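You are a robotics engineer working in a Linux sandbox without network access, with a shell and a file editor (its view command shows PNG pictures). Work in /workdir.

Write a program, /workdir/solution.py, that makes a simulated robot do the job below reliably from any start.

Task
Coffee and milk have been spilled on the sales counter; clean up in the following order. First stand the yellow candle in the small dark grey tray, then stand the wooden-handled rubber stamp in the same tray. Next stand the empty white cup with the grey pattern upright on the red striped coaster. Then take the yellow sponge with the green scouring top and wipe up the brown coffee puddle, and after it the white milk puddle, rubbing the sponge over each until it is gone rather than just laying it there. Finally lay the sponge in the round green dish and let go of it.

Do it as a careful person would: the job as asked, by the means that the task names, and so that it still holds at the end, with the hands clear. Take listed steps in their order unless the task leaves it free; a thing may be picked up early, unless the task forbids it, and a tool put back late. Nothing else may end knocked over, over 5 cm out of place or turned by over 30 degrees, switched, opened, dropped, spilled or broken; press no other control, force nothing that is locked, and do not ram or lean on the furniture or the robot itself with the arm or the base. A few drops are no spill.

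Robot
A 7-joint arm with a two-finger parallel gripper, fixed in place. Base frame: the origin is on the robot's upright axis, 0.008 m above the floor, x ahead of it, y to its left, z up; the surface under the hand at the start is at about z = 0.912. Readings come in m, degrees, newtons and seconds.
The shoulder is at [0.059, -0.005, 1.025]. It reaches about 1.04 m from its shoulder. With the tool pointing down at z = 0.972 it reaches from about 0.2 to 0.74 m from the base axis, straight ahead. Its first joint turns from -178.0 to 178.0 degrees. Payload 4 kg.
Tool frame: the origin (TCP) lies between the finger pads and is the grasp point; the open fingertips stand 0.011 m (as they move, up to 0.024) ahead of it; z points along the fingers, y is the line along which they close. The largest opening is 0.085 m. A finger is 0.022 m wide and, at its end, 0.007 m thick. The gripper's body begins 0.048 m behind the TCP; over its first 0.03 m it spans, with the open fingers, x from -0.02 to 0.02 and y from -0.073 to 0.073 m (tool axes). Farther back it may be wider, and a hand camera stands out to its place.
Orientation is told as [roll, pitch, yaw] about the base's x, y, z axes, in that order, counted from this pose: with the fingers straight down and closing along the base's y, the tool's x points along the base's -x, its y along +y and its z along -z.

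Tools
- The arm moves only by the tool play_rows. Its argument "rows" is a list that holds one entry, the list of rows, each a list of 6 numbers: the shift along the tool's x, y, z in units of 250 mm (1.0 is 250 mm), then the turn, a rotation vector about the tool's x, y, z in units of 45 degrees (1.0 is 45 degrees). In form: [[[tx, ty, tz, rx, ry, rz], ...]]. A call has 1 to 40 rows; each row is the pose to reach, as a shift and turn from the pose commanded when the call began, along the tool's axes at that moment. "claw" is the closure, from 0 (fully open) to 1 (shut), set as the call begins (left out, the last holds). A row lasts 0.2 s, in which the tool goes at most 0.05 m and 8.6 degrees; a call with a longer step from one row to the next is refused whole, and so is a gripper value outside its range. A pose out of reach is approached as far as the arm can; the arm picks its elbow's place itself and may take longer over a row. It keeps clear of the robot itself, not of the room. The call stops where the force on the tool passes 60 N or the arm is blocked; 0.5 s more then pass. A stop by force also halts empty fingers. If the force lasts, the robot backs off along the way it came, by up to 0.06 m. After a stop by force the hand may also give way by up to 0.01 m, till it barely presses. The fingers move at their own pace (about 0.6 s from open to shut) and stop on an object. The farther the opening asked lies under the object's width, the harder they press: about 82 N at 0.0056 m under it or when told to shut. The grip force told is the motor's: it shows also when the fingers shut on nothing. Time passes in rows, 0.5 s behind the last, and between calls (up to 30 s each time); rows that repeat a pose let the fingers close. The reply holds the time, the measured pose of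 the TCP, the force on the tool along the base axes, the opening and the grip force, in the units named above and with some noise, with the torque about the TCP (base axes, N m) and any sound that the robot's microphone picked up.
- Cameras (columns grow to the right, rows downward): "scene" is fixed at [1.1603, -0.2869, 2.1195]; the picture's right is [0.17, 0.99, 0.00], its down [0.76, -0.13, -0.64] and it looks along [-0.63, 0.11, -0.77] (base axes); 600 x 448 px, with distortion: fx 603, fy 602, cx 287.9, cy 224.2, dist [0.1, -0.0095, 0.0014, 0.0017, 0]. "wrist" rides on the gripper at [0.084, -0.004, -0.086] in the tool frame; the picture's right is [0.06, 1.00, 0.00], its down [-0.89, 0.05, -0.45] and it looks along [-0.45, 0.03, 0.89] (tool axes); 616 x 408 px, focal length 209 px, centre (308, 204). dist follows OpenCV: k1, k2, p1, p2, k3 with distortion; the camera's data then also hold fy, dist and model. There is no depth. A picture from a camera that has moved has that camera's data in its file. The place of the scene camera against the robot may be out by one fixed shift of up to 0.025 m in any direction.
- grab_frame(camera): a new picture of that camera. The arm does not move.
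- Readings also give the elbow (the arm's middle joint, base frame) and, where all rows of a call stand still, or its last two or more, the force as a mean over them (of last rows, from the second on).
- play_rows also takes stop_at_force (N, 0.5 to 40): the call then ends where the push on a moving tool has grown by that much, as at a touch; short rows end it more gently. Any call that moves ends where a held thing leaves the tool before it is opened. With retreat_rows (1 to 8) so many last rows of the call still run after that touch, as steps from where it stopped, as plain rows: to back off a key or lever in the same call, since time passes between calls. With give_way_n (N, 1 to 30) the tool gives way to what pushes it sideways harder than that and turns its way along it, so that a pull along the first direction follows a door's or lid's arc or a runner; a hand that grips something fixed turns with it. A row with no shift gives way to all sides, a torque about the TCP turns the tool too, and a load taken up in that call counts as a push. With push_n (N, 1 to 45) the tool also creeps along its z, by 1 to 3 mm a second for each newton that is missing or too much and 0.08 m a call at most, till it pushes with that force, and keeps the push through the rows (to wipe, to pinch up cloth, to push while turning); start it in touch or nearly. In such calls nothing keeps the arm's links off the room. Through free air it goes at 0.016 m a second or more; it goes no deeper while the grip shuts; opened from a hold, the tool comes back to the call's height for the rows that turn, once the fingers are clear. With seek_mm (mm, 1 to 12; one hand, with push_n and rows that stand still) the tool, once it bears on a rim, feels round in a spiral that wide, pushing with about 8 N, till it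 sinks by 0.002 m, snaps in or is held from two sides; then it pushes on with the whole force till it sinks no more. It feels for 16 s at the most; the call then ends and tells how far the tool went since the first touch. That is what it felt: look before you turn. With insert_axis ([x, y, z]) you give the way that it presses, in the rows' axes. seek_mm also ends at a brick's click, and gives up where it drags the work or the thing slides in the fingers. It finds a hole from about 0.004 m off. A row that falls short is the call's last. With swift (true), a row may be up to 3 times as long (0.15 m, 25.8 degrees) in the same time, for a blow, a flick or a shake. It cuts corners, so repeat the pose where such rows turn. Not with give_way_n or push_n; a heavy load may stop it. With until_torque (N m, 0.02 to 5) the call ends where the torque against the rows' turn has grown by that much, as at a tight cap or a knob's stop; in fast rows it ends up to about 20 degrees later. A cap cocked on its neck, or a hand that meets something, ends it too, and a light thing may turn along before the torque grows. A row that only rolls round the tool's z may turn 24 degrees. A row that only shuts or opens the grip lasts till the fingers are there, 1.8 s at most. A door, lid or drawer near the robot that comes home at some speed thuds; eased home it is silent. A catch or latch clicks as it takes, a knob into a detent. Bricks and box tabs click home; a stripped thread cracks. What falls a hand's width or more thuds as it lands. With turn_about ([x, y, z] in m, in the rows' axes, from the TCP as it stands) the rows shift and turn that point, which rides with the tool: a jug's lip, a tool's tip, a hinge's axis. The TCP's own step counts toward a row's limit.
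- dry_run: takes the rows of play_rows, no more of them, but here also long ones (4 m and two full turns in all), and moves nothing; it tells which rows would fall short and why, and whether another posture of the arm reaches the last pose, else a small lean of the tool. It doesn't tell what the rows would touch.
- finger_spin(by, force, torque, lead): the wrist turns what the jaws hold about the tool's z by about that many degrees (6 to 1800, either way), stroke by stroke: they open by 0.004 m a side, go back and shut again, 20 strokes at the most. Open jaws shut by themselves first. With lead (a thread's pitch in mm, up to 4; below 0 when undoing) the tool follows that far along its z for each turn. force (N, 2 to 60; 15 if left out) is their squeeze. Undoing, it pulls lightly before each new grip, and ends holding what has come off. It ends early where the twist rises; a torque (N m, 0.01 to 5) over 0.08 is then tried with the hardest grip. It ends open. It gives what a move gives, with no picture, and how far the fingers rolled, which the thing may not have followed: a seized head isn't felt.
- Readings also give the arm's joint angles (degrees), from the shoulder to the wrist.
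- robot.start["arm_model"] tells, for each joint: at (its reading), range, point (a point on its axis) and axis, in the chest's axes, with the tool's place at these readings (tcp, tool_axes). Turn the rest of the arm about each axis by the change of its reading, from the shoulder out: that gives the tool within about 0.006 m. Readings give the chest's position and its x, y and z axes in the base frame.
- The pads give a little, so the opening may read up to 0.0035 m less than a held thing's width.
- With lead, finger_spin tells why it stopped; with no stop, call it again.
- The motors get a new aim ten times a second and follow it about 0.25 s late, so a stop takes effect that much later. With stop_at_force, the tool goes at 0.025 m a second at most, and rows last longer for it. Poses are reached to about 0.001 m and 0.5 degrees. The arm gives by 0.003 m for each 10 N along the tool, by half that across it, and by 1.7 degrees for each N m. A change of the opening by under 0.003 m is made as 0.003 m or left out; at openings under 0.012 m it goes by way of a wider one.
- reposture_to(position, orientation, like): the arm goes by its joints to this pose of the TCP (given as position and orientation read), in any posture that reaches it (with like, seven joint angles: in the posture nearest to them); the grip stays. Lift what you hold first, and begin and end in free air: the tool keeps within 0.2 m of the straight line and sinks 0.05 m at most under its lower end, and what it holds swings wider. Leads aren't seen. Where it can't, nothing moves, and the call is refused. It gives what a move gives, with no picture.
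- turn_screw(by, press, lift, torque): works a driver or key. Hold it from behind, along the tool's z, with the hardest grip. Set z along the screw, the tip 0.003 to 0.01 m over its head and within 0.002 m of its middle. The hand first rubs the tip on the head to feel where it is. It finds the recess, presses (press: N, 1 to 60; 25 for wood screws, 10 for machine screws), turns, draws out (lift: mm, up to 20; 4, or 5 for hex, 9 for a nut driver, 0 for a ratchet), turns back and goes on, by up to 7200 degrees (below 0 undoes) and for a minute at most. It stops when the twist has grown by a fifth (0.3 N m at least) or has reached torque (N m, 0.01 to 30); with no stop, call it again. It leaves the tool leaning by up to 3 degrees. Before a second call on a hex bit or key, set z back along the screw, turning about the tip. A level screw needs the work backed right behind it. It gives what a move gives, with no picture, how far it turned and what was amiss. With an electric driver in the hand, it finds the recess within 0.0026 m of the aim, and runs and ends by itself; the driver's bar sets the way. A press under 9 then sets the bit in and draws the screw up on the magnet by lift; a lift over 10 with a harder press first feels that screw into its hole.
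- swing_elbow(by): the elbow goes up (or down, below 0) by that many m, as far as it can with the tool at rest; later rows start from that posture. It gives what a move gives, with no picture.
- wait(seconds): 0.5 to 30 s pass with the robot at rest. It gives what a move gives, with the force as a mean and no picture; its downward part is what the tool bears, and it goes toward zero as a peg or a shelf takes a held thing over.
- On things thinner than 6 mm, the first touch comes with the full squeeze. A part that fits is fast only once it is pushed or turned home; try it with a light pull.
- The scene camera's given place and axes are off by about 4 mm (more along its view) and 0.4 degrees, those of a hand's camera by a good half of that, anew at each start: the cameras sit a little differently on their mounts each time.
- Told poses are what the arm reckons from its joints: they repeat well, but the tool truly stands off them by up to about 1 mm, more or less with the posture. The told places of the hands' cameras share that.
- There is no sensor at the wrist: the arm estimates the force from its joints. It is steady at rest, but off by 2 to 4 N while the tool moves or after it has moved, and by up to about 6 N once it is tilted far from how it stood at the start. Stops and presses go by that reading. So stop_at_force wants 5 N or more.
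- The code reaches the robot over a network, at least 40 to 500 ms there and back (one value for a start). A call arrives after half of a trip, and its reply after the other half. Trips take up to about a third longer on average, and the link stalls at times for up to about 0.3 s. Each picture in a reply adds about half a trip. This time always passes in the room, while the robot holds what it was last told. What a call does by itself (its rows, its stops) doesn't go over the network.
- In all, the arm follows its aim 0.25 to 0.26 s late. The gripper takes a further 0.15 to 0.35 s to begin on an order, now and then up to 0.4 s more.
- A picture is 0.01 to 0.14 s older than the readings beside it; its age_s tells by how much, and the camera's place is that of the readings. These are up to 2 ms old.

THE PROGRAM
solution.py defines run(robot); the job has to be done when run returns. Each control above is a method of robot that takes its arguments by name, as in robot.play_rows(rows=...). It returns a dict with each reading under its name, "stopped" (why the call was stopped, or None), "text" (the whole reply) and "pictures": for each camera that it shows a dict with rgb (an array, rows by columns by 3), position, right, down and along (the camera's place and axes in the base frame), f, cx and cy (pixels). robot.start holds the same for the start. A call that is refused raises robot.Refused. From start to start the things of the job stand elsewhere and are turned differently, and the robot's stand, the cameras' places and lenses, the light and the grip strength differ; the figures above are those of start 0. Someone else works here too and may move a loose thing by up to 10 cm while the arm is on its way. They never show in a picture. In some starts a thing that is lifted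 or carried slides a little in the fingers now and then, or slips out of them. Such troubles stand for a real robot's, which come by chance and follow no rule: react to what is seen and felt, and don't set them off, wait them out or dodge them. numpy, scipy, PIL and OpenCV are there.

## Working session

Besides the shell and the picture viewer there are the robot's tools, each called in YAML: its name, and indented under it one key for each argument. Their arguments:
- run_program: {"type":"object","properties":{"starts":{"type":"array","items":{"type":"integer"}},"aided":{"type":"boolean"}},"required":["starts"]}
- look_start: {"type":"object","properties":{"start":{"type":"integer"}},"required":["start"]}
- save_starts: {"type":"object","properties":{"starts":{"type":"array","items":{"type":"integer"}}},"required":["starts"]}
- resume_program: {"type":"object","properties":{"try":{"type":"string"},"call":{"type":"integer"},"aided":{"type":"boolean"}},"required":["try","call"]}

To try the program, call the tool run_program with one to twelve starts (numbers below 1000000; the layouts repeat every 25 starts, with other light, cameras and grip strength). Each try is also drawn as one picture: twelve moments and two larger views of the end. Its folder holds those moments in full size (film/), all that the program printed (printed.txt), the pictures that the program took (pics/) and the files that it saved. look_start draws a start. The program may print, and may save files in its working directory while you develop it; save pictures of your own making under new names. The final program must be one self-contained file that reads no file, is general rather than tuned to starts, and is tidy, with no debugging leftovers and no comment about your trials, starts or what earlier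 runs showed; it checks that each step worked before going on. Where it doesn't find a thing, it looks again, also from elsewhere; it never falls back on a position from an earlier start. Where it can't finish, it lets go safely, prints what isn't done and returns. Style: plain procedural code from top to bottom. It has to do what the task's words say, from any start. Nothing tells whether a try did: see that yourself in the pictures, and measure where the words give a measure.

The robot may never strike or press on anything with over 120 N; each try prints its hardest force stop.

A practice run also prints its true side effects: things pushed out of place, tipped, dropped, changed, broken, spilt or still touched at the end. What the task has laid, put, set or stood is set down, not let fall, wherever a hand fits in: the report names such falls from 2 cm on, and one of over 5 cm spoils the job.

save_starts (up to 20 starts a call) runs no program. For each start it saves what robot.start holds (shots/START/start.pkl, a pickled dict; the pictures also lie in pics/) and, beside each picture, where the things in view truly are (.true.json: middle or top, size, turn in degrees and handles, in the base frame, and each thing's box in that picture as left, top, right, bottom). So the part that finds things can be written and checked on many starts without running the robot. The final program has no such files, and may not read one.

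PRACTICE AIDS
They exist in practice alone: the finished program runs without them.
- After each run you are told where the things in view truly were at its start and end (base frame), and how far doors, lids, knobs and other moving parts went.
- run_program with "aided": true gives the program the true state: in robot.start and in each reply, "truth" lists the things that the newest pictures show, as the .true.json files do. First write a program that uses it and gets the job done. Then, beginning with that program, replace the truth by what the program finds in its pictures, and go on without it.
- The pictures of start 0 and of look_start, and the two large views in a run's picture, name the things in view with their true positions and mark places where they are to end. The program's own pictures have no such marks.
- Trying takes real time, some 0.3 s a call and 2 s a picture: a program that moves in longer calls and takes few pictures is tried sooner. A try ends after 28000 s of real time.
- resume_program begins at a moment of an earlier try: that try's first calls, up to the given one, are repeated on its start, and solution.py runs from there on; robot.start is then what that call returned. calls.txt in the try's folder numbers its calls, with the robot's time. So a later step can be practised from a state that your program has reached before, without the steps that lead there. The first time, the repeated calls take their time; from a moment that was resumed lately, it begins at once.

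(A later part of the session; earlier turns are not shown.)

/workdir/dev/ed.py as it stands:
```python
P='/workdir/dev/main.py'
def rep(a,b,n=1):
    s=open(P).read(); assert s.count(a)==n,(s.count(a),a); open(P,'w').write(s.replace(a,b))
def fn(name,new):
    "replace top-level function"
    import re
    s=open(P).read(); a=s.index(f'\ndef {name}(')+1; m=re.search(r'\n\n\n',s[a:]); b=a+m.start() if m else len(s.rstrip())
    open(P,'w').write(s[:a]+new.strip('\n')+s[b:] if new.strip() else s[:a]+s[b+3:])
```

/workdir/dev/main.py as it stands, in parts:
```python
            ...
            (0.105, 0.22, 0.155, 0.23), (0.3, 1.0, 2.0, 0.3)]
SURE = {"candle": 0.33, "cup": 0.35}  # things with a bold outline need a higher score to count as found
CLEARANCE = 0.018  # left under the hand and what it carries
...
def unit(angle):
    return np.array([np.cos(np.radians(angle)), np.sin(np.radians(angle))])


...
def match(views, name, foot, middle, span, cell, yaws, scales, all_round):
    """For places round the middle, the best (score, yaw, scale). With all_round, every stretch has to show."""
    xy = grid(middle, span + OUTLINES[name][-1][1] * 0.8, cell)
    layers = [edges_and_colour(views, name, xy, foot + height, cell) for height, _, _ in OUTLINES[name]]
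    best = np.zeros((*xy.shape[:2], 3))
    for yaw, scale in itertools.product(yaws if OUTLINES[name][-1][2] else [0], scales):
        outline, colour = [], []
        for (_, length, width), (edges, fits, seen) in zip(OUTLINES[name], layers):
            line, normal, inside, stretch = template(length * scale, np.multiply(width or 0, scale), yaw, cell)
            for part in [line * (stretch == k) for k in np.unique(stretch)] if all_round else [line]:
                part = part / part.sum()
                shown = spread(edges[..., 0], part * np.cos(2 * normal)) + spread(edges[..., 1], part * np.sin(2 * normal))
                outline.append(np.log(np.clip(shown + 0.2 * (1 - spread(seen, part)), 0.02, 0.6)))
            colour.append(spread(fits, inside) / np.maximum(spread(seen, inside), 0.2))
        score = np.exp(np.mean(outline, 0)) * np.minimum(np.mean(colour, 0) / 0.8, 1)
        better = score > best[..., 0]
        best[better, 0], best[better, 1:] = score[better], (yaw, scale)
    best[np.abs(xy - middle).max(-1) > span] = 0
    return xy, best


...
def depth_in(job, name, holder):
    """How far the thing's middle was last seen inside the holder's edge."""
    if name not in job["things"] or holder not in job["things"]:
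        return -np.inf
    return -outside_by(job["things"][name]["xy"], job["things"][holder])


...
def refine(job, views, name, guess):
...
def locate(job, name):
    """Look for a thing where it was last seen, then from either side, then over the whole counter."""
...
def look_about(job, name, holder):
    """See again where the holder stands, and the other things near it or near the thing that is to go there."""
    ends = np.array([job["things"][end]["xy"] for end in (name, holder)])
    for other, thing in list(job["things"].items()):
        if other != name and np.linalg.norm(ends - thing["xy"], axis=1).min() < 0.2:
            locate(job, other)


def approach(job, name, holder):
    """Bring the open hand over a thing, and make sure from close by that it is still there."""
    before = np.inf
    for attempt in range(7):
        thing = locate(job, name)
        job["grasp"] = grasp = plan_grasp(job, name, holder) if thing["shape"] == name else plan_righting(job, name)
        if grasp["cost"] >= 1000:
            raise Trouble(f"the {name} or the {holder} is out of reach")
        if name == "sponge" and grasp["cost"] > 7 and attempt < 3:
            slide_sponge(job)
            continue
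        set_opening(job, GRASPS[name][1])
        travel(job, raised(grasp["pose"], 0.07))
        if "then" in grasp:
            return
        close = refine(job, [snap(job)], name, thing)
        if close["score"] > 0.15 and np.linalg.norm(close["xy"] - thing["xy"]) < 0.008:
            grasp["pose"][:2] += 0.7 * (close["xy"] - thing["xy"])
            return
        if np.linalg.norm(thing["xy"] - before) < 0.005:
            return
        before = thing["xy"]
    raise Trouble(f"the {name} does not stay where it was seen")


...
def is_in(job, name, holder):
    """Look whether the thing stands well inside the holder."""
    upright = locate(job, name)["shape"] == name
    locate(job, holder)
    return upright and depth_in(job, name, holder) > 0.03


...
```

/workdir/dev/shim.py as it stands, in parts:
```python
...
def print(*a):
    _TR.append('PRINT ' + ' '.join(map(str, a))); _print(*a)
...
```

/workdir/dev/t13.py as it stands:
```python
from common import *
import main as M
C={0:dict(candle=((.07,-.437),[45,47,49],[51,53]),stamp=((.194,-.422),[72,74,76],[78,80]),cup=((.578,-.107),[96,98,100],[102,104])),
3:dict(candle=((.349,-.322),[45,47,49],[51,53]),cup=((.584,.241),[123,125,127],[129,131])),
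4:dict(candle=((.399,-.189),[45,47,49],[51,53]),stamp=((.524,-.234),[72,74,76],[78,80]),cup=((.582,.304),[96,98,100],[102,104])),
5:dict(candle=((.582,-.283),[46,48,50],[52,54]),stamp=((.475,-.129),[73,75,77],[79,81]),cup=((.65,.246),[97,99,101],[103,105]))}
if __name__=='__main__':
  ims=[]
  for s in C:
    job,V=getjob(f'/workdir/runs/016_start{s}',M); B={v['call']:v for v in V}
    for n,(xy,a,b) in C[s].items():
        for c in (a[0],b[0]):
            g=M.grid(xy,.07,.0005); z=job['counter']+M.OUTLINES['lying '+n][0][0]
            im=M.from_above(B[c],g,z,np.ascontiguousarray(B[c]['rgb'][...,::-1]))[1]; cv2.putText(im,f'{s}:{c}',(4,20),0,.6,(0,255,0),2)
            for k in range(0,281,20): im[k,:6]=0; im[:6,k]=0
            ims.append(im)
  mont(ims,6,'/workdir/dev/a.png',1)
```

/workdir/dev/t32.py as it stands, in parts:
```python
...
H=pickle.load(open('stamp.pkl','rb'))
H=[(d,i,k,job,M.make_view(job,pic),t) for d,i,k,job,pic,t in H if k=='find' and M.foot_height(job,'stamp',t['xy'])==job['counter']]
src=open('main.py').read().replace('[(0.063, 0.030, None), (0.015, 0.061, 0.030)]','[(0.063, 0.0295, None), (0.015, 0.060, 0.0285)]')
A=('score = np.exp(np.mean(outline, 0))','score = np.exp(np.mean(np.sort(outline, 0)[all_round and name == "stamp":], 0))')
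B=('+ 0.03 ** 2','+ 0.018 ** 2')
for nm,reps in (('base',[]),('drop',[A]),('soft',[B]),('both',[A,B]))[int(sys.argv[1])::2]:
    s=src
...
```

View /workdir/dev/a.png

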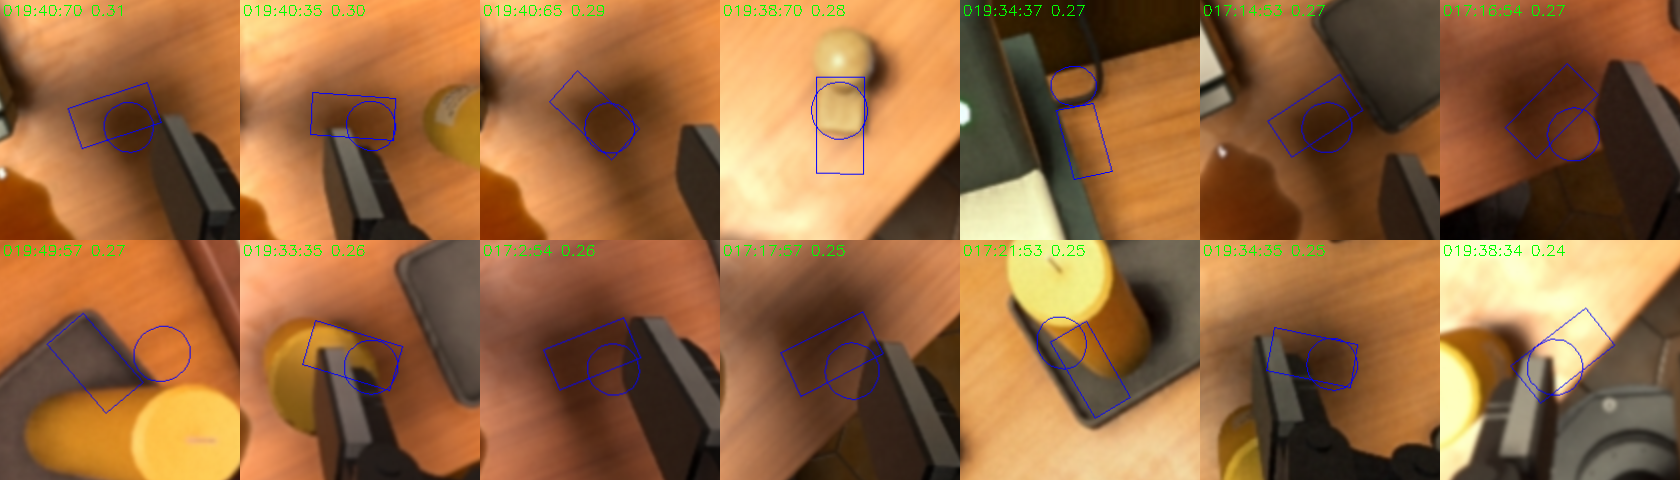

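```bash
cd /workdir/dev; python3 - <<'EOF'
s=open('t32.py').read()
s=s.replace("for nm,reps in (('base',[]),('drop',[A]),('soft',[B]),('both',[A,B]))[int(sys.argv[1])::2]:","""def TH(n,p): return ('(weight / (cv2.dilate',f'(weight * (1 - (cv2.erode(xx + yy, np.ones(({n}, {n}))) / (xx + yy + 1e-9)) ** {p}) / (cv2.dilate')
for nm,reps in (('thin9',[TH(9,1)]),('thin9 sqrt',[TH(9,.5)]),('thin9 drop',[A,TH(9,1)]),('thin9 sqrt drop',[A,TH(9,.5)]),('thin7 drop soft',[A,B,TH(7,1)]),('thin9 sqrt drop soft',[A,B,TH(9,.5)]))[int(sys.argv[1])::2]:""")
open('t32.py','w').write(s)
EOF
(timeout 570 python3 t32.py 0 & timeout 570 python3 t32.py 1; wait)
```

```text
thin9 true [0.2  0.25 0.27 0.27 0.28 0.33] false [0.19 0.21 0.22 0.22 0.25] diff [-0.01  0.06  0.07  0.08] ('019:40', 35)
thin9 sqrt true [0.   0.   0.16 0.17 0.23 0.28] false [0.18 0.19 0.2  0.2  0.21] diff [-0.16 -0.16 -0.03 -0.02] ('019:40', 35)
thin9 drop true [0.26 0.29 0.32 0.33 0.33 0.4 ] false [0.23 0.26 0.27 0.27 0.28] diff [0.02 0.08 0.08 0.09] ('019:40', 70)
thin9 sqrt drop true [0.   0.   0.21 0.22 0.28 0.36] false [0.21 0.23 0.23 0.24 0.25] diff [-0.21 -0.2   0.    0.01] ('019:34', 37)
```

```bash
cd /workdir/dev; cat > t34.py <<'EOF'
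exec(open('t32.py').read().split('for nm,reps')[0].replace("k=='find'","k=='refine'"))
for nm,reps in (('base',[]),('drop',[A]),('thin',[TH(9,1)]),('thin drop',[A,TH(9,1)]),('soft drop',[A,B]),('soft thin drop',[A,B,TH(9,1)]))[int(sys.argv[1])::2]:
    s=src
    for a,b in reps: assert a in s; s=s.replace(a,b)
    N=types.ModuleType('N'); exec(s,N.__dict__); tr=[]; fa=[]
    for d,i,k,job,v,t in H:
        tr.append(N.refine(job,[v],'stamp',t)['score'])
        for a in range(0,360,60):
            xy=t['xy']+.025*M.unit(a); c=N.refine(job,[v],'stamp',dict(t,xy=xy)); fa.append(c['score']*(np.linalg.norm(c['xy']-xy)<.008))
    print(nm,len(tr),'true',np.sort(tr).round(2)[[0,1,2,3,5,10]],'false',np.percentile(fa,[50,80,90,97,100]).round(2),flush=True)
EOF
(timeout 570 python3 t34.py 0 & timeout 570 python3 t34.py 1; wait)
```

```text
base 21 true [0.05 0.06 0.06 0.07 0.24 0.28] false [0.   0.07 0.11 0.14 0.15]
drop 21 true [0.06 0.07 0.07 0.08 0.29 0.36] false [0.   0.08 0.13 0.17 0.19]
thin 21 true [0.05 0.05 0.06 0.07 0.23 0.26] false [0.   0.08 0.11 0.13 0.14]
thin drop 21 true [0.06 0.07 0.07 0.07 0.29 0.35] false [0.   0.09 0.13 0.16 0.18]
soft drop 21 true [0.07 0.07 0.08 0.08 0.3  0.36] false [0.   0.08 0.13 0.19 0.21]
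soft thin drop 21 true [0.07 0.07 0.07 0.08 0.29 0.36] false [0.   0.09 0.13 0.17 0.18]
```

```bash
cd /workdir/dev; python3 - <<'EOF'
from ed import *
rep('[(0.063, 0.030, None), (0.015, 0.061, 0.030)]','[(0.063, 0.0295, None), (0.015, 0.060, 0.0285)]')
rep('''        score = np.exp(np.mean(outline, 0)) *''','''        if all_round and name == "stamp":
            outline = np.sort(outline, 0)[1:]  # its knob hides a stretch of its base
        score = np.exp(np.mean(outline, 0)) *''')
rep('''SURE = {"candle": 0.33, "cup": 0.35}  # things with a bold outline need a higher score to count as found''','''SURE = {"candle": 0.33, "stamp": 0.29, "cup": 0.35}  # outlines that are easily mistaken need a higher score''')
rep('if close["score"] > 0.15 and','if close["score"] > 0.2 and')
rep('return upright and depth_in(job, name, holder) > 0.03','return upright and depth_in(job, name, holder) > (0.06 if holder == "dish" else 0.037)')
rep('''        if other != name and np.linalg.norm(ends - thing["xy"], axis=1).min() < 0.2:
            locate(job, other)
''','''        if other not in (name, holder) and np.linalg.norm(ends - thing["xy"], axis=1).min() < 0.2:
            with contextlib.suppress(Trouble):
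                locate(job, other)
''')
rep('''    ends = np.array([job["things"][end]["xy"] for end in (name, holder)])
''','''    ends = np.array([job["things"][name]["xy"], locate(job, holder)["xy"]])
''')
EOF
cat t14.py; grep -h 'refine' ../runs/01[79]*/trace.txt | sed 's/.*refine \([a-z]*\).*score=\(.*\)}/\1 \2/' | sort | awk '{a[$1]=a[$1]" "$2; n[$1]++; if(n[$1]<=7) b[$1]=a[$1]} END{for(k in b) print k,b[k]}'; grep -h 'find \(lying\|propped\|stamp\)' ../runs/018*/trace.txt | cut -c1-120 | grep -B3 -A1 'ying stamp' | head -30
```

```text
from t13 import *
def f(r,xy): return f"{r['shape'][:4]} {r['score']:.2f} d{np.round((r['xy']-xy)*1000)} y{r['yaw']:.0f}"
for s in C:
    job,V=getjob(f'/workdir/runs/016_start{s}',M); B={v['call']:v for v in V}
    xy,a,b=C[s]['candle']; r=M.find(job,[B[c] for c in b],'lying candle',np.array(xy),.03)
    print(s,r['yaw'],[(c,*[round(float(M.wick_shows(job,B[c],r['xy'],r['yaw']+t)),2) for t in (0,180)]) for c in a+b+[b[1]+2,b[1]+4]])
    if 'stamp' in C[s]:
        xy,a,b=C[s]['stamp']; xy=np.array(xy)
        for cs in (a[:1],a,b,b[:1]):
            print('   ',cs,' | '.join(f(M.find(job,[B[c] for c in cs],sh,xy,.08),xy) for sh in M.OUTLINES if sh.endswith('stamp')))
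coaster  0.013 0.045 0.081 0.084 0.121 0.163 0.186
dish  0.326 0.362 0.365 0.366 0.376 0.383 0.399
sponge  0.390 0.462 0.466 0.469 0.471 0.479 0.485
candle  0.005 0.119 0.355 0.398 0.426 0.452 0.464
cup  0.011 0.341 0.460 0.464 0.466 0.467 0.468
tray  0.039 0.044 0.072 0.105 0.155 0.181 0.213
stamp  0.020 0.022 0.083 0.095 0.167 0.200 0.222
   find stamp -> {shape=stamp xy=[0.4, -0.473] yaw=86.000 scale=1.000 score=0.196}
   find stamp -> {shape=stamp xy=[0.4, -0.473] yaw=96.000 scale=1.000 score=0.189}
   find stamp -> {shape=stamp xy=[0.392, -0.476] yaw=96.000 scale=1.000 score=0.168}
   find lying stamp -> {shape=lying stamp xy=[0.411, -0.465] yaw=263.000 scale=1.000 score=0.386}
   find propped stamp -> {shape=propped stamp xy=[0.41, -0.461] yaw=265.500 scale=1.000 score=0.310}
   find lying stamp -> {shape=lying stamp xy=[0.41, -0.468] yaw=265.500 scale=1.000 score=0.399}
   find propped stamp -> {shape=propped stamp xy=[0.41, -0.466] yaw=265.500 scale=1.000 score=0.340}
   find stamp -> {shape=stamp xy=[0.4, -0.473] yaw=86.000 scale=1.000 score=0.195}
   find stamp -> {shape=stamp xy=[0.401, -0.473] yaw=96.000 scale=1.000 score=0.186}
   find stamp -> {shape=stamp xy=[0.394, -0.476] yaw=95.500 scale=1.000 score=0.150}
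   find lying stamp -> {shape=lying stamp xy=[0.411, -0.464] yaw=263.000 scale=1.000 score=0.388}
   find propped stamp -> {shape=propped stamp xy=[0.407, -0.464] yaw=274.500 scale=1.000 score=0.319}
   find lying stamp -> {shape=lying stamp xy=[0.41, -0.468] yaw=265.500 scale=1.000 score=0.401}
   find propped stamp -> {shape=propped stamp xy=[0.41, -0.466] yaw=265.500 scale=1.000 score=0.337}
   find stamp -> {shape=stamp xy=[0.318, -0.349] yaw=164.000 scale=1.000 score=0.146}
   find stamp -> {shape=stamp xy=[0.335, -0.495] yaw=88.500 scale=1.000 score=0.132}
   find stamp -> {shape=stamp xy=[0.494, -0.376] yaw=87.000 scale=1.000 score=0.130}
   find lying stamp -> {shape=lying stamp xy=[0.296, -0.359] yaw=7.000 scale=1.000 score=0.341}
   find propped stamp -> {shape=propped stamp xy=[0.295, -0.349] yaw=356.000 scale=1.000 score=0.272}
   find lying stamp -> {shape=lying stamp xy=[0.301, -0.356] yaw=6.000 scale=1.000 score=0.437}
   find propped stamp -> {shape=propped stamp xy=[0.301, -0.36] yaw=14.000 scale=1.000 score=0.331}
--
   find stamp -> {shape=stamp xy=[0.536, -0.469] yaw=163.000 scale=1.000 score=0.171}
   find stamp -> {shape=stamp xy=[0.542, -0.435] yaw=166.000 scale=1.000 score=0.152}
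   find stamp -> {shape=stamp xy=[0.541, -0.435] yaw=164.000 scale=1.000 score=0.150}
   find lying stamp -> {shape=lying stamp xy=[0.532, -0.449] yaw=340.000 scale=1.000 score=0.437}
   find propped stamp -> {shape=propped stamp xy=[0.531, -0.448] yaw=341.500 scale=1.000 score=0.421}
   find lying stamp -> {shape=lying stamp xy=[0.531, -0.448] yaw=341.500 scale=1.000 score=0.378}
   find propped stamp -> {shape=propped stamp xy=[0.531, -0.448] yaw=340.000 scale=1.000 score=0.359}
   find stamp -> {shape=stamp xy=[0.393, -0.266] yaw=154.000 scale=1.000 score=0.203}
```

```bash
cd /workdir && sh dev/build.sh; wc -l dev/main.py solution.py; cat dev/build.sh; sed -n 1,420p dev/main.py
```

```text
  1126 dev/main.py
  1171 solution.py
  2297 total
cat /workdir/dev/main.py /workdir/dev/shim.py > /workdir/solution.py; python3 -c "import sys; sys.path.insert(0,'/workdir'); import solution"
"""Tidy the sales counter: candle and stamp into the tray, cup onto the coaster, wipe up, sponge into the dish.

Lengths are in metres and angles in degrees. A pose of the hand is [x, y, z, heading, lean, roll]: the heading is
the side that the hand camera stands out to, the lean is about the line on which the fingers close, and the roll is
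across that line.
"""
import contextlib
import itertools

import cv2
import numpy as np
from scipy.sparse import coo_matrix
from scipy.sparse.csgraph import dijkstra
from scipy.spatial import cKDTree
from scipy.spatial.transform import Rotation

# The arm.
SHOULDER = np.array([0.06, 0.0, 1.025])
UPPER_ARM, FOREARM, HAND = 0.421, 0.314, 0.31
FULL_OPENING = 0.085
TIPS = 0.023  # how far the nearly shut fingertips stand ahead of the TCP
CAMERA_IN_HAND = np.array([0.08, 0.0, -0.084])
FINGERS_DOWN = np.diag([-1.0, 1.0, -1.0])
TURNS = np.arange(-150, 151, 15)  # headings to choose from, counted from the bearing
FARTHEST = 0.88  # nothing on the counter can be taken beyond this distance from the shoulder
HAND_COLOUR = np.array([1.0, 0.8, 0.7])  # red, green and blue of the grey gripper over wood in plain light

# Level outlines by which things are found: (height, length, width). Without a width it is a circle; several
# widths are spread evenly from the thing's foot to its top.
HANDLE = (0.015, 0.013, 0.016, 0.021, 0.026, 0.030, 0.031, 0.029, 0.023, 0.008)
OUTLINES = {
    "candle": [(0.089, 0.056, None)],
    "stamp": [(0.063, 0.0295, None), (0.015, 0.060, 0.0285)],
    "cup": [(0.075, 0.069, None), (0.075, 0.078, None)],
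    "sponge": [(0.032, 0.090, 0.060)],
    "tray": [(0.016, 0.200, 0.110)],
    "coaster": [(0.006, 0.110, 0.110)],
    "dish": [(0.022, 0.180, None)],
    "keypad": [(0.115, 0.304, 0.210)],
    "lying candle": [(0.028, 0.093, 0.056)],
    "lying stamp": [(0.016, 0.078, (0.063,) * 4 + HANDLE)],
    "propped stamp": [(0.022, 0.076, (0.034,) * 4 + HANDLE)],
    "lying cup": [(0.034, 0.080, (0.040, 0.068, 0.079, 0.080, 0.074))],
}
TOPS = {"candle": 0.095, "stamp": 0.08, "cup": 0.076, "sponge": 0.032, "tray": 0.02, "coaster": 0.01, "dish": 0.034,
        "lying candle": 0.056, "lying stamp": 0.034, "propped stamp": 0.06, "lying cup": 0.075}
# Ranges of hue (as a difference from the counter's wood), saturation and brightness (as shares of the wood's).
COLOURS = {
    "wood": ((-9, 9), (0.5, 1.4), (0.55, 2)),
    "candle": ((6, 48), (0.24, 2), (0.25, 2)),
    "stamp": ((-3, 24), (0.42, 1.15), (0.15, 2)),
    "cup": ((-180, 180), (0, 0.7), (0.15, 2)),
    "lying cup": ((-180, 180), (0, 0.62), (0.55, 2)),
    "sponge": ((50, 150), (0.4, 2), (0.05, 1.1)),
    "tray": ((-45, 45), (0, 0.7), (0.1, 0.75)),
    "coaster": ((-45, -11), (0.85, 2), (0.1, 1.2)),
    "dish": ((7, 45), (0.45, 1.5), (0.12, 0.96)),
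    "keypad": ((-180, 180), (0, 0.5), (0.8, 3)),
    "coffee": ((-24, 8), (1.06, 2), (0.18, 0.84)),
    "milk": ((-180, 180), (0, 0.45), (0.6, 3)),
}
# Things to carry: height of the grasp, opening on the way in, width between the pads, opening asked to hold it.
GRASPS = {
    "candle": (0.068, 0.082, 0.056, 0.044),
    "stamp": (0.064, 0.056, 0.030, 0.018),
    "cup": (0.062, 0.085, 0.078, 0.064),
    "sponge": (0.032, 0.078, 0.060, 0.040),
}
# How far from its middle towards its top a lying thing is taken.
LYING_GRASPS = {"candle": 0.012, "stamp": 0.022, "cup": 0.012}
SPONGE_SOLE = np.array(list(itertools.product(np.linspace(-0.048, 0.048, 5), (-0.032, 0, 0.032), (0.032,))))
INSIDE_HEIGHT = {"tray": 0.006, "coaster": 0.006, "dish": 0.007}
# The cash register and the wall behind it, from the keypad's middle: (front, back, half width, height).
REGISTER = [(-0.149, 0.25, 0.17, 0.09), (-0.107, 0.11, 0.153, 0.118), (-0.092, 0.06, 0.138, 0.135),
            (0.105, 0.22, 0.155, 0.23), (0.3, 1.0, 2.0, 0.3)]
SURE = {"candle": 0.33, "stamp": 0.29, "cup": 0.35}  # outlines that are easily mistaken need a higher score
CLEARANCE = 0.018  # left under the hand and what it carries
SLIDE = 0.022  # how far a thing can slide down in the fingers unnoticed
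MAP_CELL = 0.005


class Trouble(Exception):
    """A step went wrong in a way that another attempt may put right."""


# Geometry

def wrap(angle):
    return (angle + 180) % 360 - 180


def unit(angle):
    return np.array([np.cos(np.radians(angle)), np.sin(np.radians(angle))])


def bearing(point):
    return np.degrees(np.arctan2(point[..., 1] - SHOULDER[1], point[..., 0] - SHOULDER[0]))


def radius(point):
    return np.linalg.norm(point[:2] - SHOULDER[:2])


def around(angle, distance, z, lean):
    """The pose at that bearing and distance from the shoulder, with the camera outwards."""
    return np.array([*SHOULDER[:2] + distance * unit(angle), z, angle, lean, 0.0])


def tool_axes(pose):
    return Rotation.from_euler("ZYX", np.asarray(pose)[..., 3:] * (1, -1, 1) + (0, 0, 180), degrees=True).as_matrix()


def grid(middle, span, cell):
    steps = np.arange(-round(span / cell), round(span / cell) + 1) * cell
    return np.dstack(np.meshgrid(middle[0] + steps, middle[1] + steps)).astype(np.float32)


MAP = grid((0.35, 0.0), 0.9, MAP_CELL)


def on_map(layer, xy):
    at = np.rint((xy[..., :2] - MAP[0, 0]) / MAP_CELL).astype(int).clip(0, len(MAP) - 1)
    return layer[at[..., 1], at[..., 0]]


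def disc(size, cell=MAP_CELL):
    return (np.linalg.norm(grid((0, 0), size, cell), axis=-1) <= size + cell / 4).astype(np.uint8)


def outside_by(xy, thing):
    """How far points lie outside a thing's outline; below zero they are inside."""
    _, length, width = OUTLINES[thing["shape"]][-1]
    offset = xy - thing["xy"]
    if width is None:
        return np.linalg.norm(offset, axis=-1) - thing["scale"] * length / 2
    return np.maximum(np.abs(offset @ unit(thing["yaw"])) - thing["scale"] * length / 2,
                      np.abs(offset @ unit(thing["yaw"] + 90)) - thing["scale"] * np.max(width) / 2)


def spare_reach(pose):
    """How much farther the arm could stretch at a pose, or at each of several; below zero it is out of reach."""
    along = tool_axes(pose)[..., 2]
    wrist = pose[..., :3] - HAND * along
    distance = np.linalg.norm(wrist - SHOULDER, axis=-1)
    fold = np.arccos(np.clip((distance ** 2 + FOREARM ** 2 - UPPER_ARM ** 2) / (2 * distance * FOREARM), -1, 1))
    slope = np.arcsin((wrist[..., 2] - SHOULDER[2]) / distance) - fold
    forearm = np.stack([*np.cos(slope) * unit(bearing(wrist)), np.sin(slope)], -1)
    bend = np.degrees(np.arccos((along * forearm).sum(-1).clip(-1, 1)))
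    at_limit = (bend > 113) | (distance < 0.29) | (np.abs(pose[..., 3] - bearing(wrist)) > 162)
    return np.where(at_limit, -0.05, UPPER_ARM + FOREARM - 0.012 - distance)


def hand_parts(opening):
    """Corners of the gripper's convex parts in tool axes, each from two sections (half x, inner y, outer y, z)."""
    y = opening / 2
    tip = 0.024 - 0.013 * (max(opening, 0) / FULL_OPENING) ** 2.5
    pad = ((0.012, y, y + 0.008, tip), (0.014, y, y + 0.016, tip - 0.040))
    link = ((0.020, y - 0.002, y + 0.027, tip - 0.038), (0.020, y / 2, 0.063 + y / 4, tip - 0.070))
    knuckle = (link[1], (0.020, 0.0, 0.063 + y / 4, -0.078))
    palm = ((0.024, 0.0, 0.035, -0.047), (0.040, 0.0, 0.045, -0.075))
    return [np.array([(sx * x, side * v, z) for x, a, b, z in part for sx in (-1, 1) for v in (a, b)])
            for part in (pad, link, knuckle, palm) for side in (-1, 1)]


def hand_points(opening):
    """Points on the outside of the gripper, the wrist and the cameras, in tool axes."""
    points = [part[:4] + share * (part[4:] - part[:4]) for part in hand_parts(opening) for share in (0, 0.33, 0.67, 1)]
    points.append([(*0.047 * unit(a), z) for a in range(0, 360, 30) for z in (-0.1, -0.14, -0.2)])
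    points.append(list(itertools.product((0.06, 0.085, 0.11), (-0.028, 0, 0.028), (-0.07, -0.11))))
    points.append(list(itertools.product((0.075,), (-0.048, 0, 0.048), (-0.135,))))
    return np.vstack(points)


# Motion

def measured(job):
    turn = Rotation.from_euler("xyz", job["reading"]["orientation"], degrees=True).as_matrix()
    return np.array(job["reading"]["position"]), turn @ FINGERS_DOWN


def here(job):
    position, axes = measured(job)
    heading, lean, roll = Rotation.from_matrix(axes).as_euler("ZYX", degrees=True)
    by_joint = bearing(position) + job["reading"]["joint angles"][6]
    return np.array([*position, by_joint + wrap(heading - by_joint), -lean, wrap(roll - 180)])


def raised(pose, by):
    return pose + [0, 0, by, 0, 0, 0]


def steps_to(start, goal, speed, turn=38):
    change = goal - start
    count = int(np.ceil(5 * max(np.linalg.norm(change[:3]) / speed, np.linalg.norm(change[3:]) / turn, 0.2)))
    return [start + change * k / count for k in range(1, count + 1)]


def through(goals, speed):
    return [goals[0]] + [pose for start, goal in zip(goals, goals[1:]) for pose in steps_to(start, goal, speed)]


def play(job, poses, **options):
    """Run through the poses, one a row. Returns why the arm stopped early, or None."""
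    while poses:
        position, axes = measured(job)
        count = min(40, sum(1 for _ in itertools.takewhile(lambda p: abs(p[3] - poses[0][3]) < 160, poses)))
        rows = [[*axes.T @ (p[:3] - position) / 0.25,
                 *Rotation.from_matrix(axes.T @ tool_axes(p)).as_rotvec(degrees=True) / 45] for p in poses[:count]]
        job["reading"] = job["robot"].play_rows(rows=[np.array(rows).tolist()], **options)
        if job["held"] and not holds(job, job["held"]):
            name, job["held"] = job["held"], None
            job["things"][name]["xy"] = here(job)[:2]
            raise Trouble(f"the {name} slipped out of the fingers")
        if job["reading"]["stopped"]:
            return job["reading"]["stopped"]
        if np.linalg.norm(measured(job)[0] - poses[count - 1][:3]) > 0.015:
            return "it fell short of its aim"
        poses = poses[count:]
    return None


def move(job, *goals, speed=0.15, **options):
    stopped = play(job, through([here(job), *goals], speed)[1:], **options)
    if stopped:
        raise Trouble(f"the arm stopped: {stopped}")


def travel(job, goal):
    """Go up, round the shoulder above everything on the counter, and on to the goal."""
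    start, way = here(job), []
    for share in np.linspace(0, 1, 2 + int(abs(bearing(goal) - bearing(start)) / 25)):
        pose = start + share * (goal - start)
        angle, distance = (f(start) + share * (f(goal) - f(start)) for f in (bearing, radius))
        pose[:2] = SHOULDER[:2] + distance * unit(angle)
        way.append(pose)
    high = max(job["counter"] + 0.17, *clear_heights(job, through(way, 0.05)))
    move(job, *[within_reach(raised(pose, max(high - pose[2], 0))) for pose in way], goal, speed=0.2)


def within_reach(pose):
    """The pose, drawn in towards the shoulder as far as is needed."""
    pose = pose.copy()
    while spare_reach(pose) < 0 and radius(pose) > 0.4:
        pose[:2] -= 0.01 * unit(bearing(pose))
    return pose


def straighten(job, pose):
    """If the arm finds a way, go to the pose with the elbow up and with upper arm and forearm untwisted."""
    orientation = Rotation.from_matrix(tool_axes(pose) @ FINGERS_DOWN).as_euler("xyz", degrees=True)
    with contextlib.suppress(job["robot"].Refused):
        job["reading"] = job["robot"].reposture_to(position=pose[:3].tolist(), orientation=orientation.tolist(),
                                                   like=[float(bearing(pose)), 0, 0, 70, 0, 90, 0])


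def set_opening(job, opening):
    job["reading"] = job["robot"].play_rows(rows=[[[0.0] * 6] * 4], claw=float(np.clip(1 - opening / FULL_OPENING, 0, 1)))


def holds(job, name):
    return job["reading"]["grip_force"] > 1.5 and 0.003 < job["reading"]["grip_width"] < GRASPS[name][2] + 0.012


def touch_down(job, depth):
    """Lower the hand gently, by that much at most, until it stops twice at one height. Returns whether it did."""
    lowest, last = raised(here(job), -depth), np.inf
    while play(job, steps_to(here(job), lowest, 0.008), stop_at_force=6):
        if last - here(job)[2] < 0.0015:
            return True
        last = here(job)[2]
    return False


# Pictures

def project(view, points):
    x, y, z = np.moveaxis((np.asarray(points, np.float32) - view["position"]) @ view["axes"], -1, 0)
    scale = np.float32(view["f"]) / np.maximum(z, 1e-3)
    return np.stack([view["cx"] - 0.5 + x * scale, view["cy"] - 0.5 + y * scale], -1).astype(np.float32)


def corners(job, name):
    """Points round a thing where it was last seen."""
    thing = job["things"][name]
    _, length, width = OUTLINES[thing["shape"]][-1]
    if width is None or thing["shape"] == "stamp":
        rim = [(length / 2 + 0.004) * unit(angle) for angle in range(0, 360, 30)]
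    else:
        along, across = (length / 2 + 0.002) * unit(thing["yaw"]), (np.max(width) / 2 + 0.002) * unit(thing["yaw"] + 90)
        rim = [u * along + v * across for u in np.linspace(-1, 1, 5) for v in (-1, 0, 1)]
    foot = foot_height(job, name, thing["xy"])
    return np.array([(*thing["xy"] + point, foot + z) for point in rim for z in (0, TOPS[thing["shape"]] + 0.004)])


def hiding(view, bodies):
    """The view with these convex bodies marked as not seen."""
    seen = np.ones_like(view["seen"])
    for body in bodies:
        cv2.fillConvexPoly(seen, cv2.convexHull(project(view, body).clip(-5000, 5000).astype(np.int32)), 0)
    return dict(view, seen=seen * view["seen"])


def toned(job, view):
    """The view with its colours freed of the light's cast and set against the wood's."""
    hue, saturation, value = cv2.split(cv2.cvtColor(np.minimum(view["rgb"] * job["gains"], 1), cv2.COLOR_RGB2HSV))
    wood = (hue > 10) & (hue < 36) & (saturation > 0.45) & (view["seen"] > 0)
    if wood.mean() > 0.01:
        wood &= value > 0.7 * np.percentile(value[wood], 97)
        job["wood"] = [np.median(channel[wood]) for channel in (hue, saturation, value)]
    hue = wrap(hue - job["wood"][0])
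    hue[(view["rgb"][..., 0] > 0.97) & (hue > 8)] = 8  # burnt-out red makes wood look yellow
    return dict(view, tone=np.dstack([hue, saturation / job["wood"][1], value / job["wood"][2]]))


def make_view(job, picture):
    """A hand camera picture with its camera's data, and with what the hand and its load hide marked."""
    rgb = cv2.GaussianBlur(np.asarray(picture["rgb"], np.float32) / 255, (0, 0), 0.7)
    view = {key: picture[key] for key in ("f", "cx", "cy")}
    view.update(rgb=rgb, log=np.log(rgb + 0.12), seen=np.ones(rgb.shape[:2], np.float32),
                position=np.array(picture["position"], np.float32),
                axes=np.array([picture["right"], picture["down"], picture["along"]], np.float32).T)
    position, axes = measured(job)
    parts = hand_parts(job["reading"]["grip_width"]) + ([job["grasp"]["corners"]] if job["held"] else [])
    view = hiding(view, [position + part @ axes.T for part in parts])
    return toned(job, dict(view, seen=cv2.erode(view["seen"], np.ones((11, 11)))))


def white_balance(views):
    """Gains for red, green and blue that undo the cast which the light gives the gripper."""
    hand = sum(np.median(view["rgb"][cv2.dilate(view["seen"], np.ones((41, 41))) == 0], 0) for view in views)
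    return np.float32((HAND_COLOUR * hand[0] / hand) ** 0.7)


def snap(job):
    return make_view(job, job["robot"].grab_frame(camera="wrist")["pictures"]["wrist"])


def look_from(job, pose):
    """Take a picture from that pose, or from as near to it as reach and room allow."""
    pose = within_reach(pose)
    pose[2] = max(pose[2], clear_heights(job, [pose])[0])
    pose = within_reach(pose)
    travel(job, pose)
    if abs(job["reading"]["joint angles"][2]) > 45:
        straighten(job, pose)
    return snap(job)


def look_past_load(job, xy):
    """Take a picture of a place from a new side, keeping what is held level, low and over the counter."""
    start, grasp, choices = here(job), job["grasp"]["pose"], []
    poses = [np.array([*xy + side * unit(heading + 90) - (0.025 + 0.001 * grasp[4]) * unit(heading), grasp[2], heading, grasp[4], 0])
             for heading in bearing(xy) + TURNS for side in (-0.12, 0.12)]
    for pose, height, inside in zip(poses, clear_heights(job, poses), well_inside(job, np.array(poses))):
        awkward = spare_reach(pose) < 0.01 or not inside or np.linalg.norm(pose[:2] - start[:2]) < 0.07
        choices.append((height + 0.2 * awkward + abs(pose[3] - start[3]) / 10000, pose))
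    carry(job, cheapest(choices)[1])
    return snap(job)


def look_at(job, xy, side=0.0):
    """Take a picture of a place on the counter from that far to one side."""
    pose = around(bearing(xy), 0, 0, np.interp(radius(xy), (0.3, 0.45, 0.8), (10, 22, 35)))
    pose[:3] = [*xy, job["counter"]] - tool_axes(pose) @ (CAMERA_IN_HAND + [-0.07, side, 0.335])
    return look_from(job, pose)


def look_down_on(job, xy):
    """Take a picture with the camera straight over a place on the counter."""
    pose = around(bearing(xy), 0, 0, np.interp(radius(xy), (0.45, 0.8), (10, 30)))
    pose[:3] = [*xy, job["counter"] + 0.26] - tool_axes(pose) @ CAMERA_IN_HAND
    return look_from(job, pose)


def look_round(job, xy):
    """Pictures of a place from either side, so that glare and the hand's shadow lie differently in each."""
    return [look_at(job, xy, side) for side in (-0.12, 0, 0.12)]


def coloured(view, name):
    low, high = np.array(COLOURS.get(name, COLOURS[name.split()[-1]]), float).T
    return (cv2.inRange(view["tone"], low, high) > 0).astype(np.float32)


def from_above(view, xy, z, *images):
    """What is seen of a level plane, then each of the images laid out on that plane."""
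    where = project(view, np.dstack([xy, np.full(xy.shape[:2], z, np.float32)])).clip(-9, 2000)
    return [cv2.remap(image, where, None, cv2.INTER_LINEAR) for image in (view["seen"], *images)]


# Finding things

def edges_and_colour(views, name, xy, z, cell):
    """On a level plane: edges that the views agree on (by doubled angle), the thing's colour, and what is seen."""
    edges = np.zeros(xy.shape, np.float32)
    colour, total = np.zeros((2, *xy.shape[:2]), np.float32)
    for view in views:
        seen, log, fits = from_above(view, xy, z, view["log"], coloured(view, name))
        above = float(view["position"][2] - z)
        weight = cv2.erode(seen, np.ones((5, 5))) / (1 + ((xy - view["position"][:2]) ** 2).sum(-1) / above ** 2) ** 2
        per_pixel = max(1.0, above / view["f"] / cell) / 8
        log = cv2.GaussianBlur(log, (0, 0), 0.7)
        dx, dy = cv2.Sobel(log, -1, 1, 0, scale=per_pixel), cv2.Sobel(log, -1, 0, 1, scale=per_pixel)
        xx, yy, mixed = (dx * dx).sum(-1), (dy * dy).sum(-1), (dx * dy).sum(-1)
        edges += np.dstack([xx - yy, 2 * mixed]) * (weight / (cv2.dilate(xx + yy, None) + 0.03 ** 2))[..., None]
        colour += fits * weight
        total += weight
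    return edges / (total[..., None] + 0.01), colour / (total + 0.01), total / (total + 0.01)


def template(length, width, yaw, cell):
    """Kernels of an outline: its line, its normal's direction, its inside, and the stretch that each cell is on."""
    xy = grid((0, 0), np.hypot(length, np.max(width)) / 2 + 3 * cell, cell)
    if not np.any(width):
        distance, normal = np.linalg.norm(xy, axis=-1) - length / 2, np.arctan2(xy[..., 1], xy[..., 0])
        stretch = np.floor(normal / np.pi * 3) % 6
    else:
        u, v = xy @ unit(yaw), xy @ unit(yaw + 90)
        stations = np.linspace(-length / 2, length / 2, np.size(width))
        behind, ahead = (np.interp(u + step, stations, np.ravel(width) / 2) for step in (-0.001, 0.001))
```

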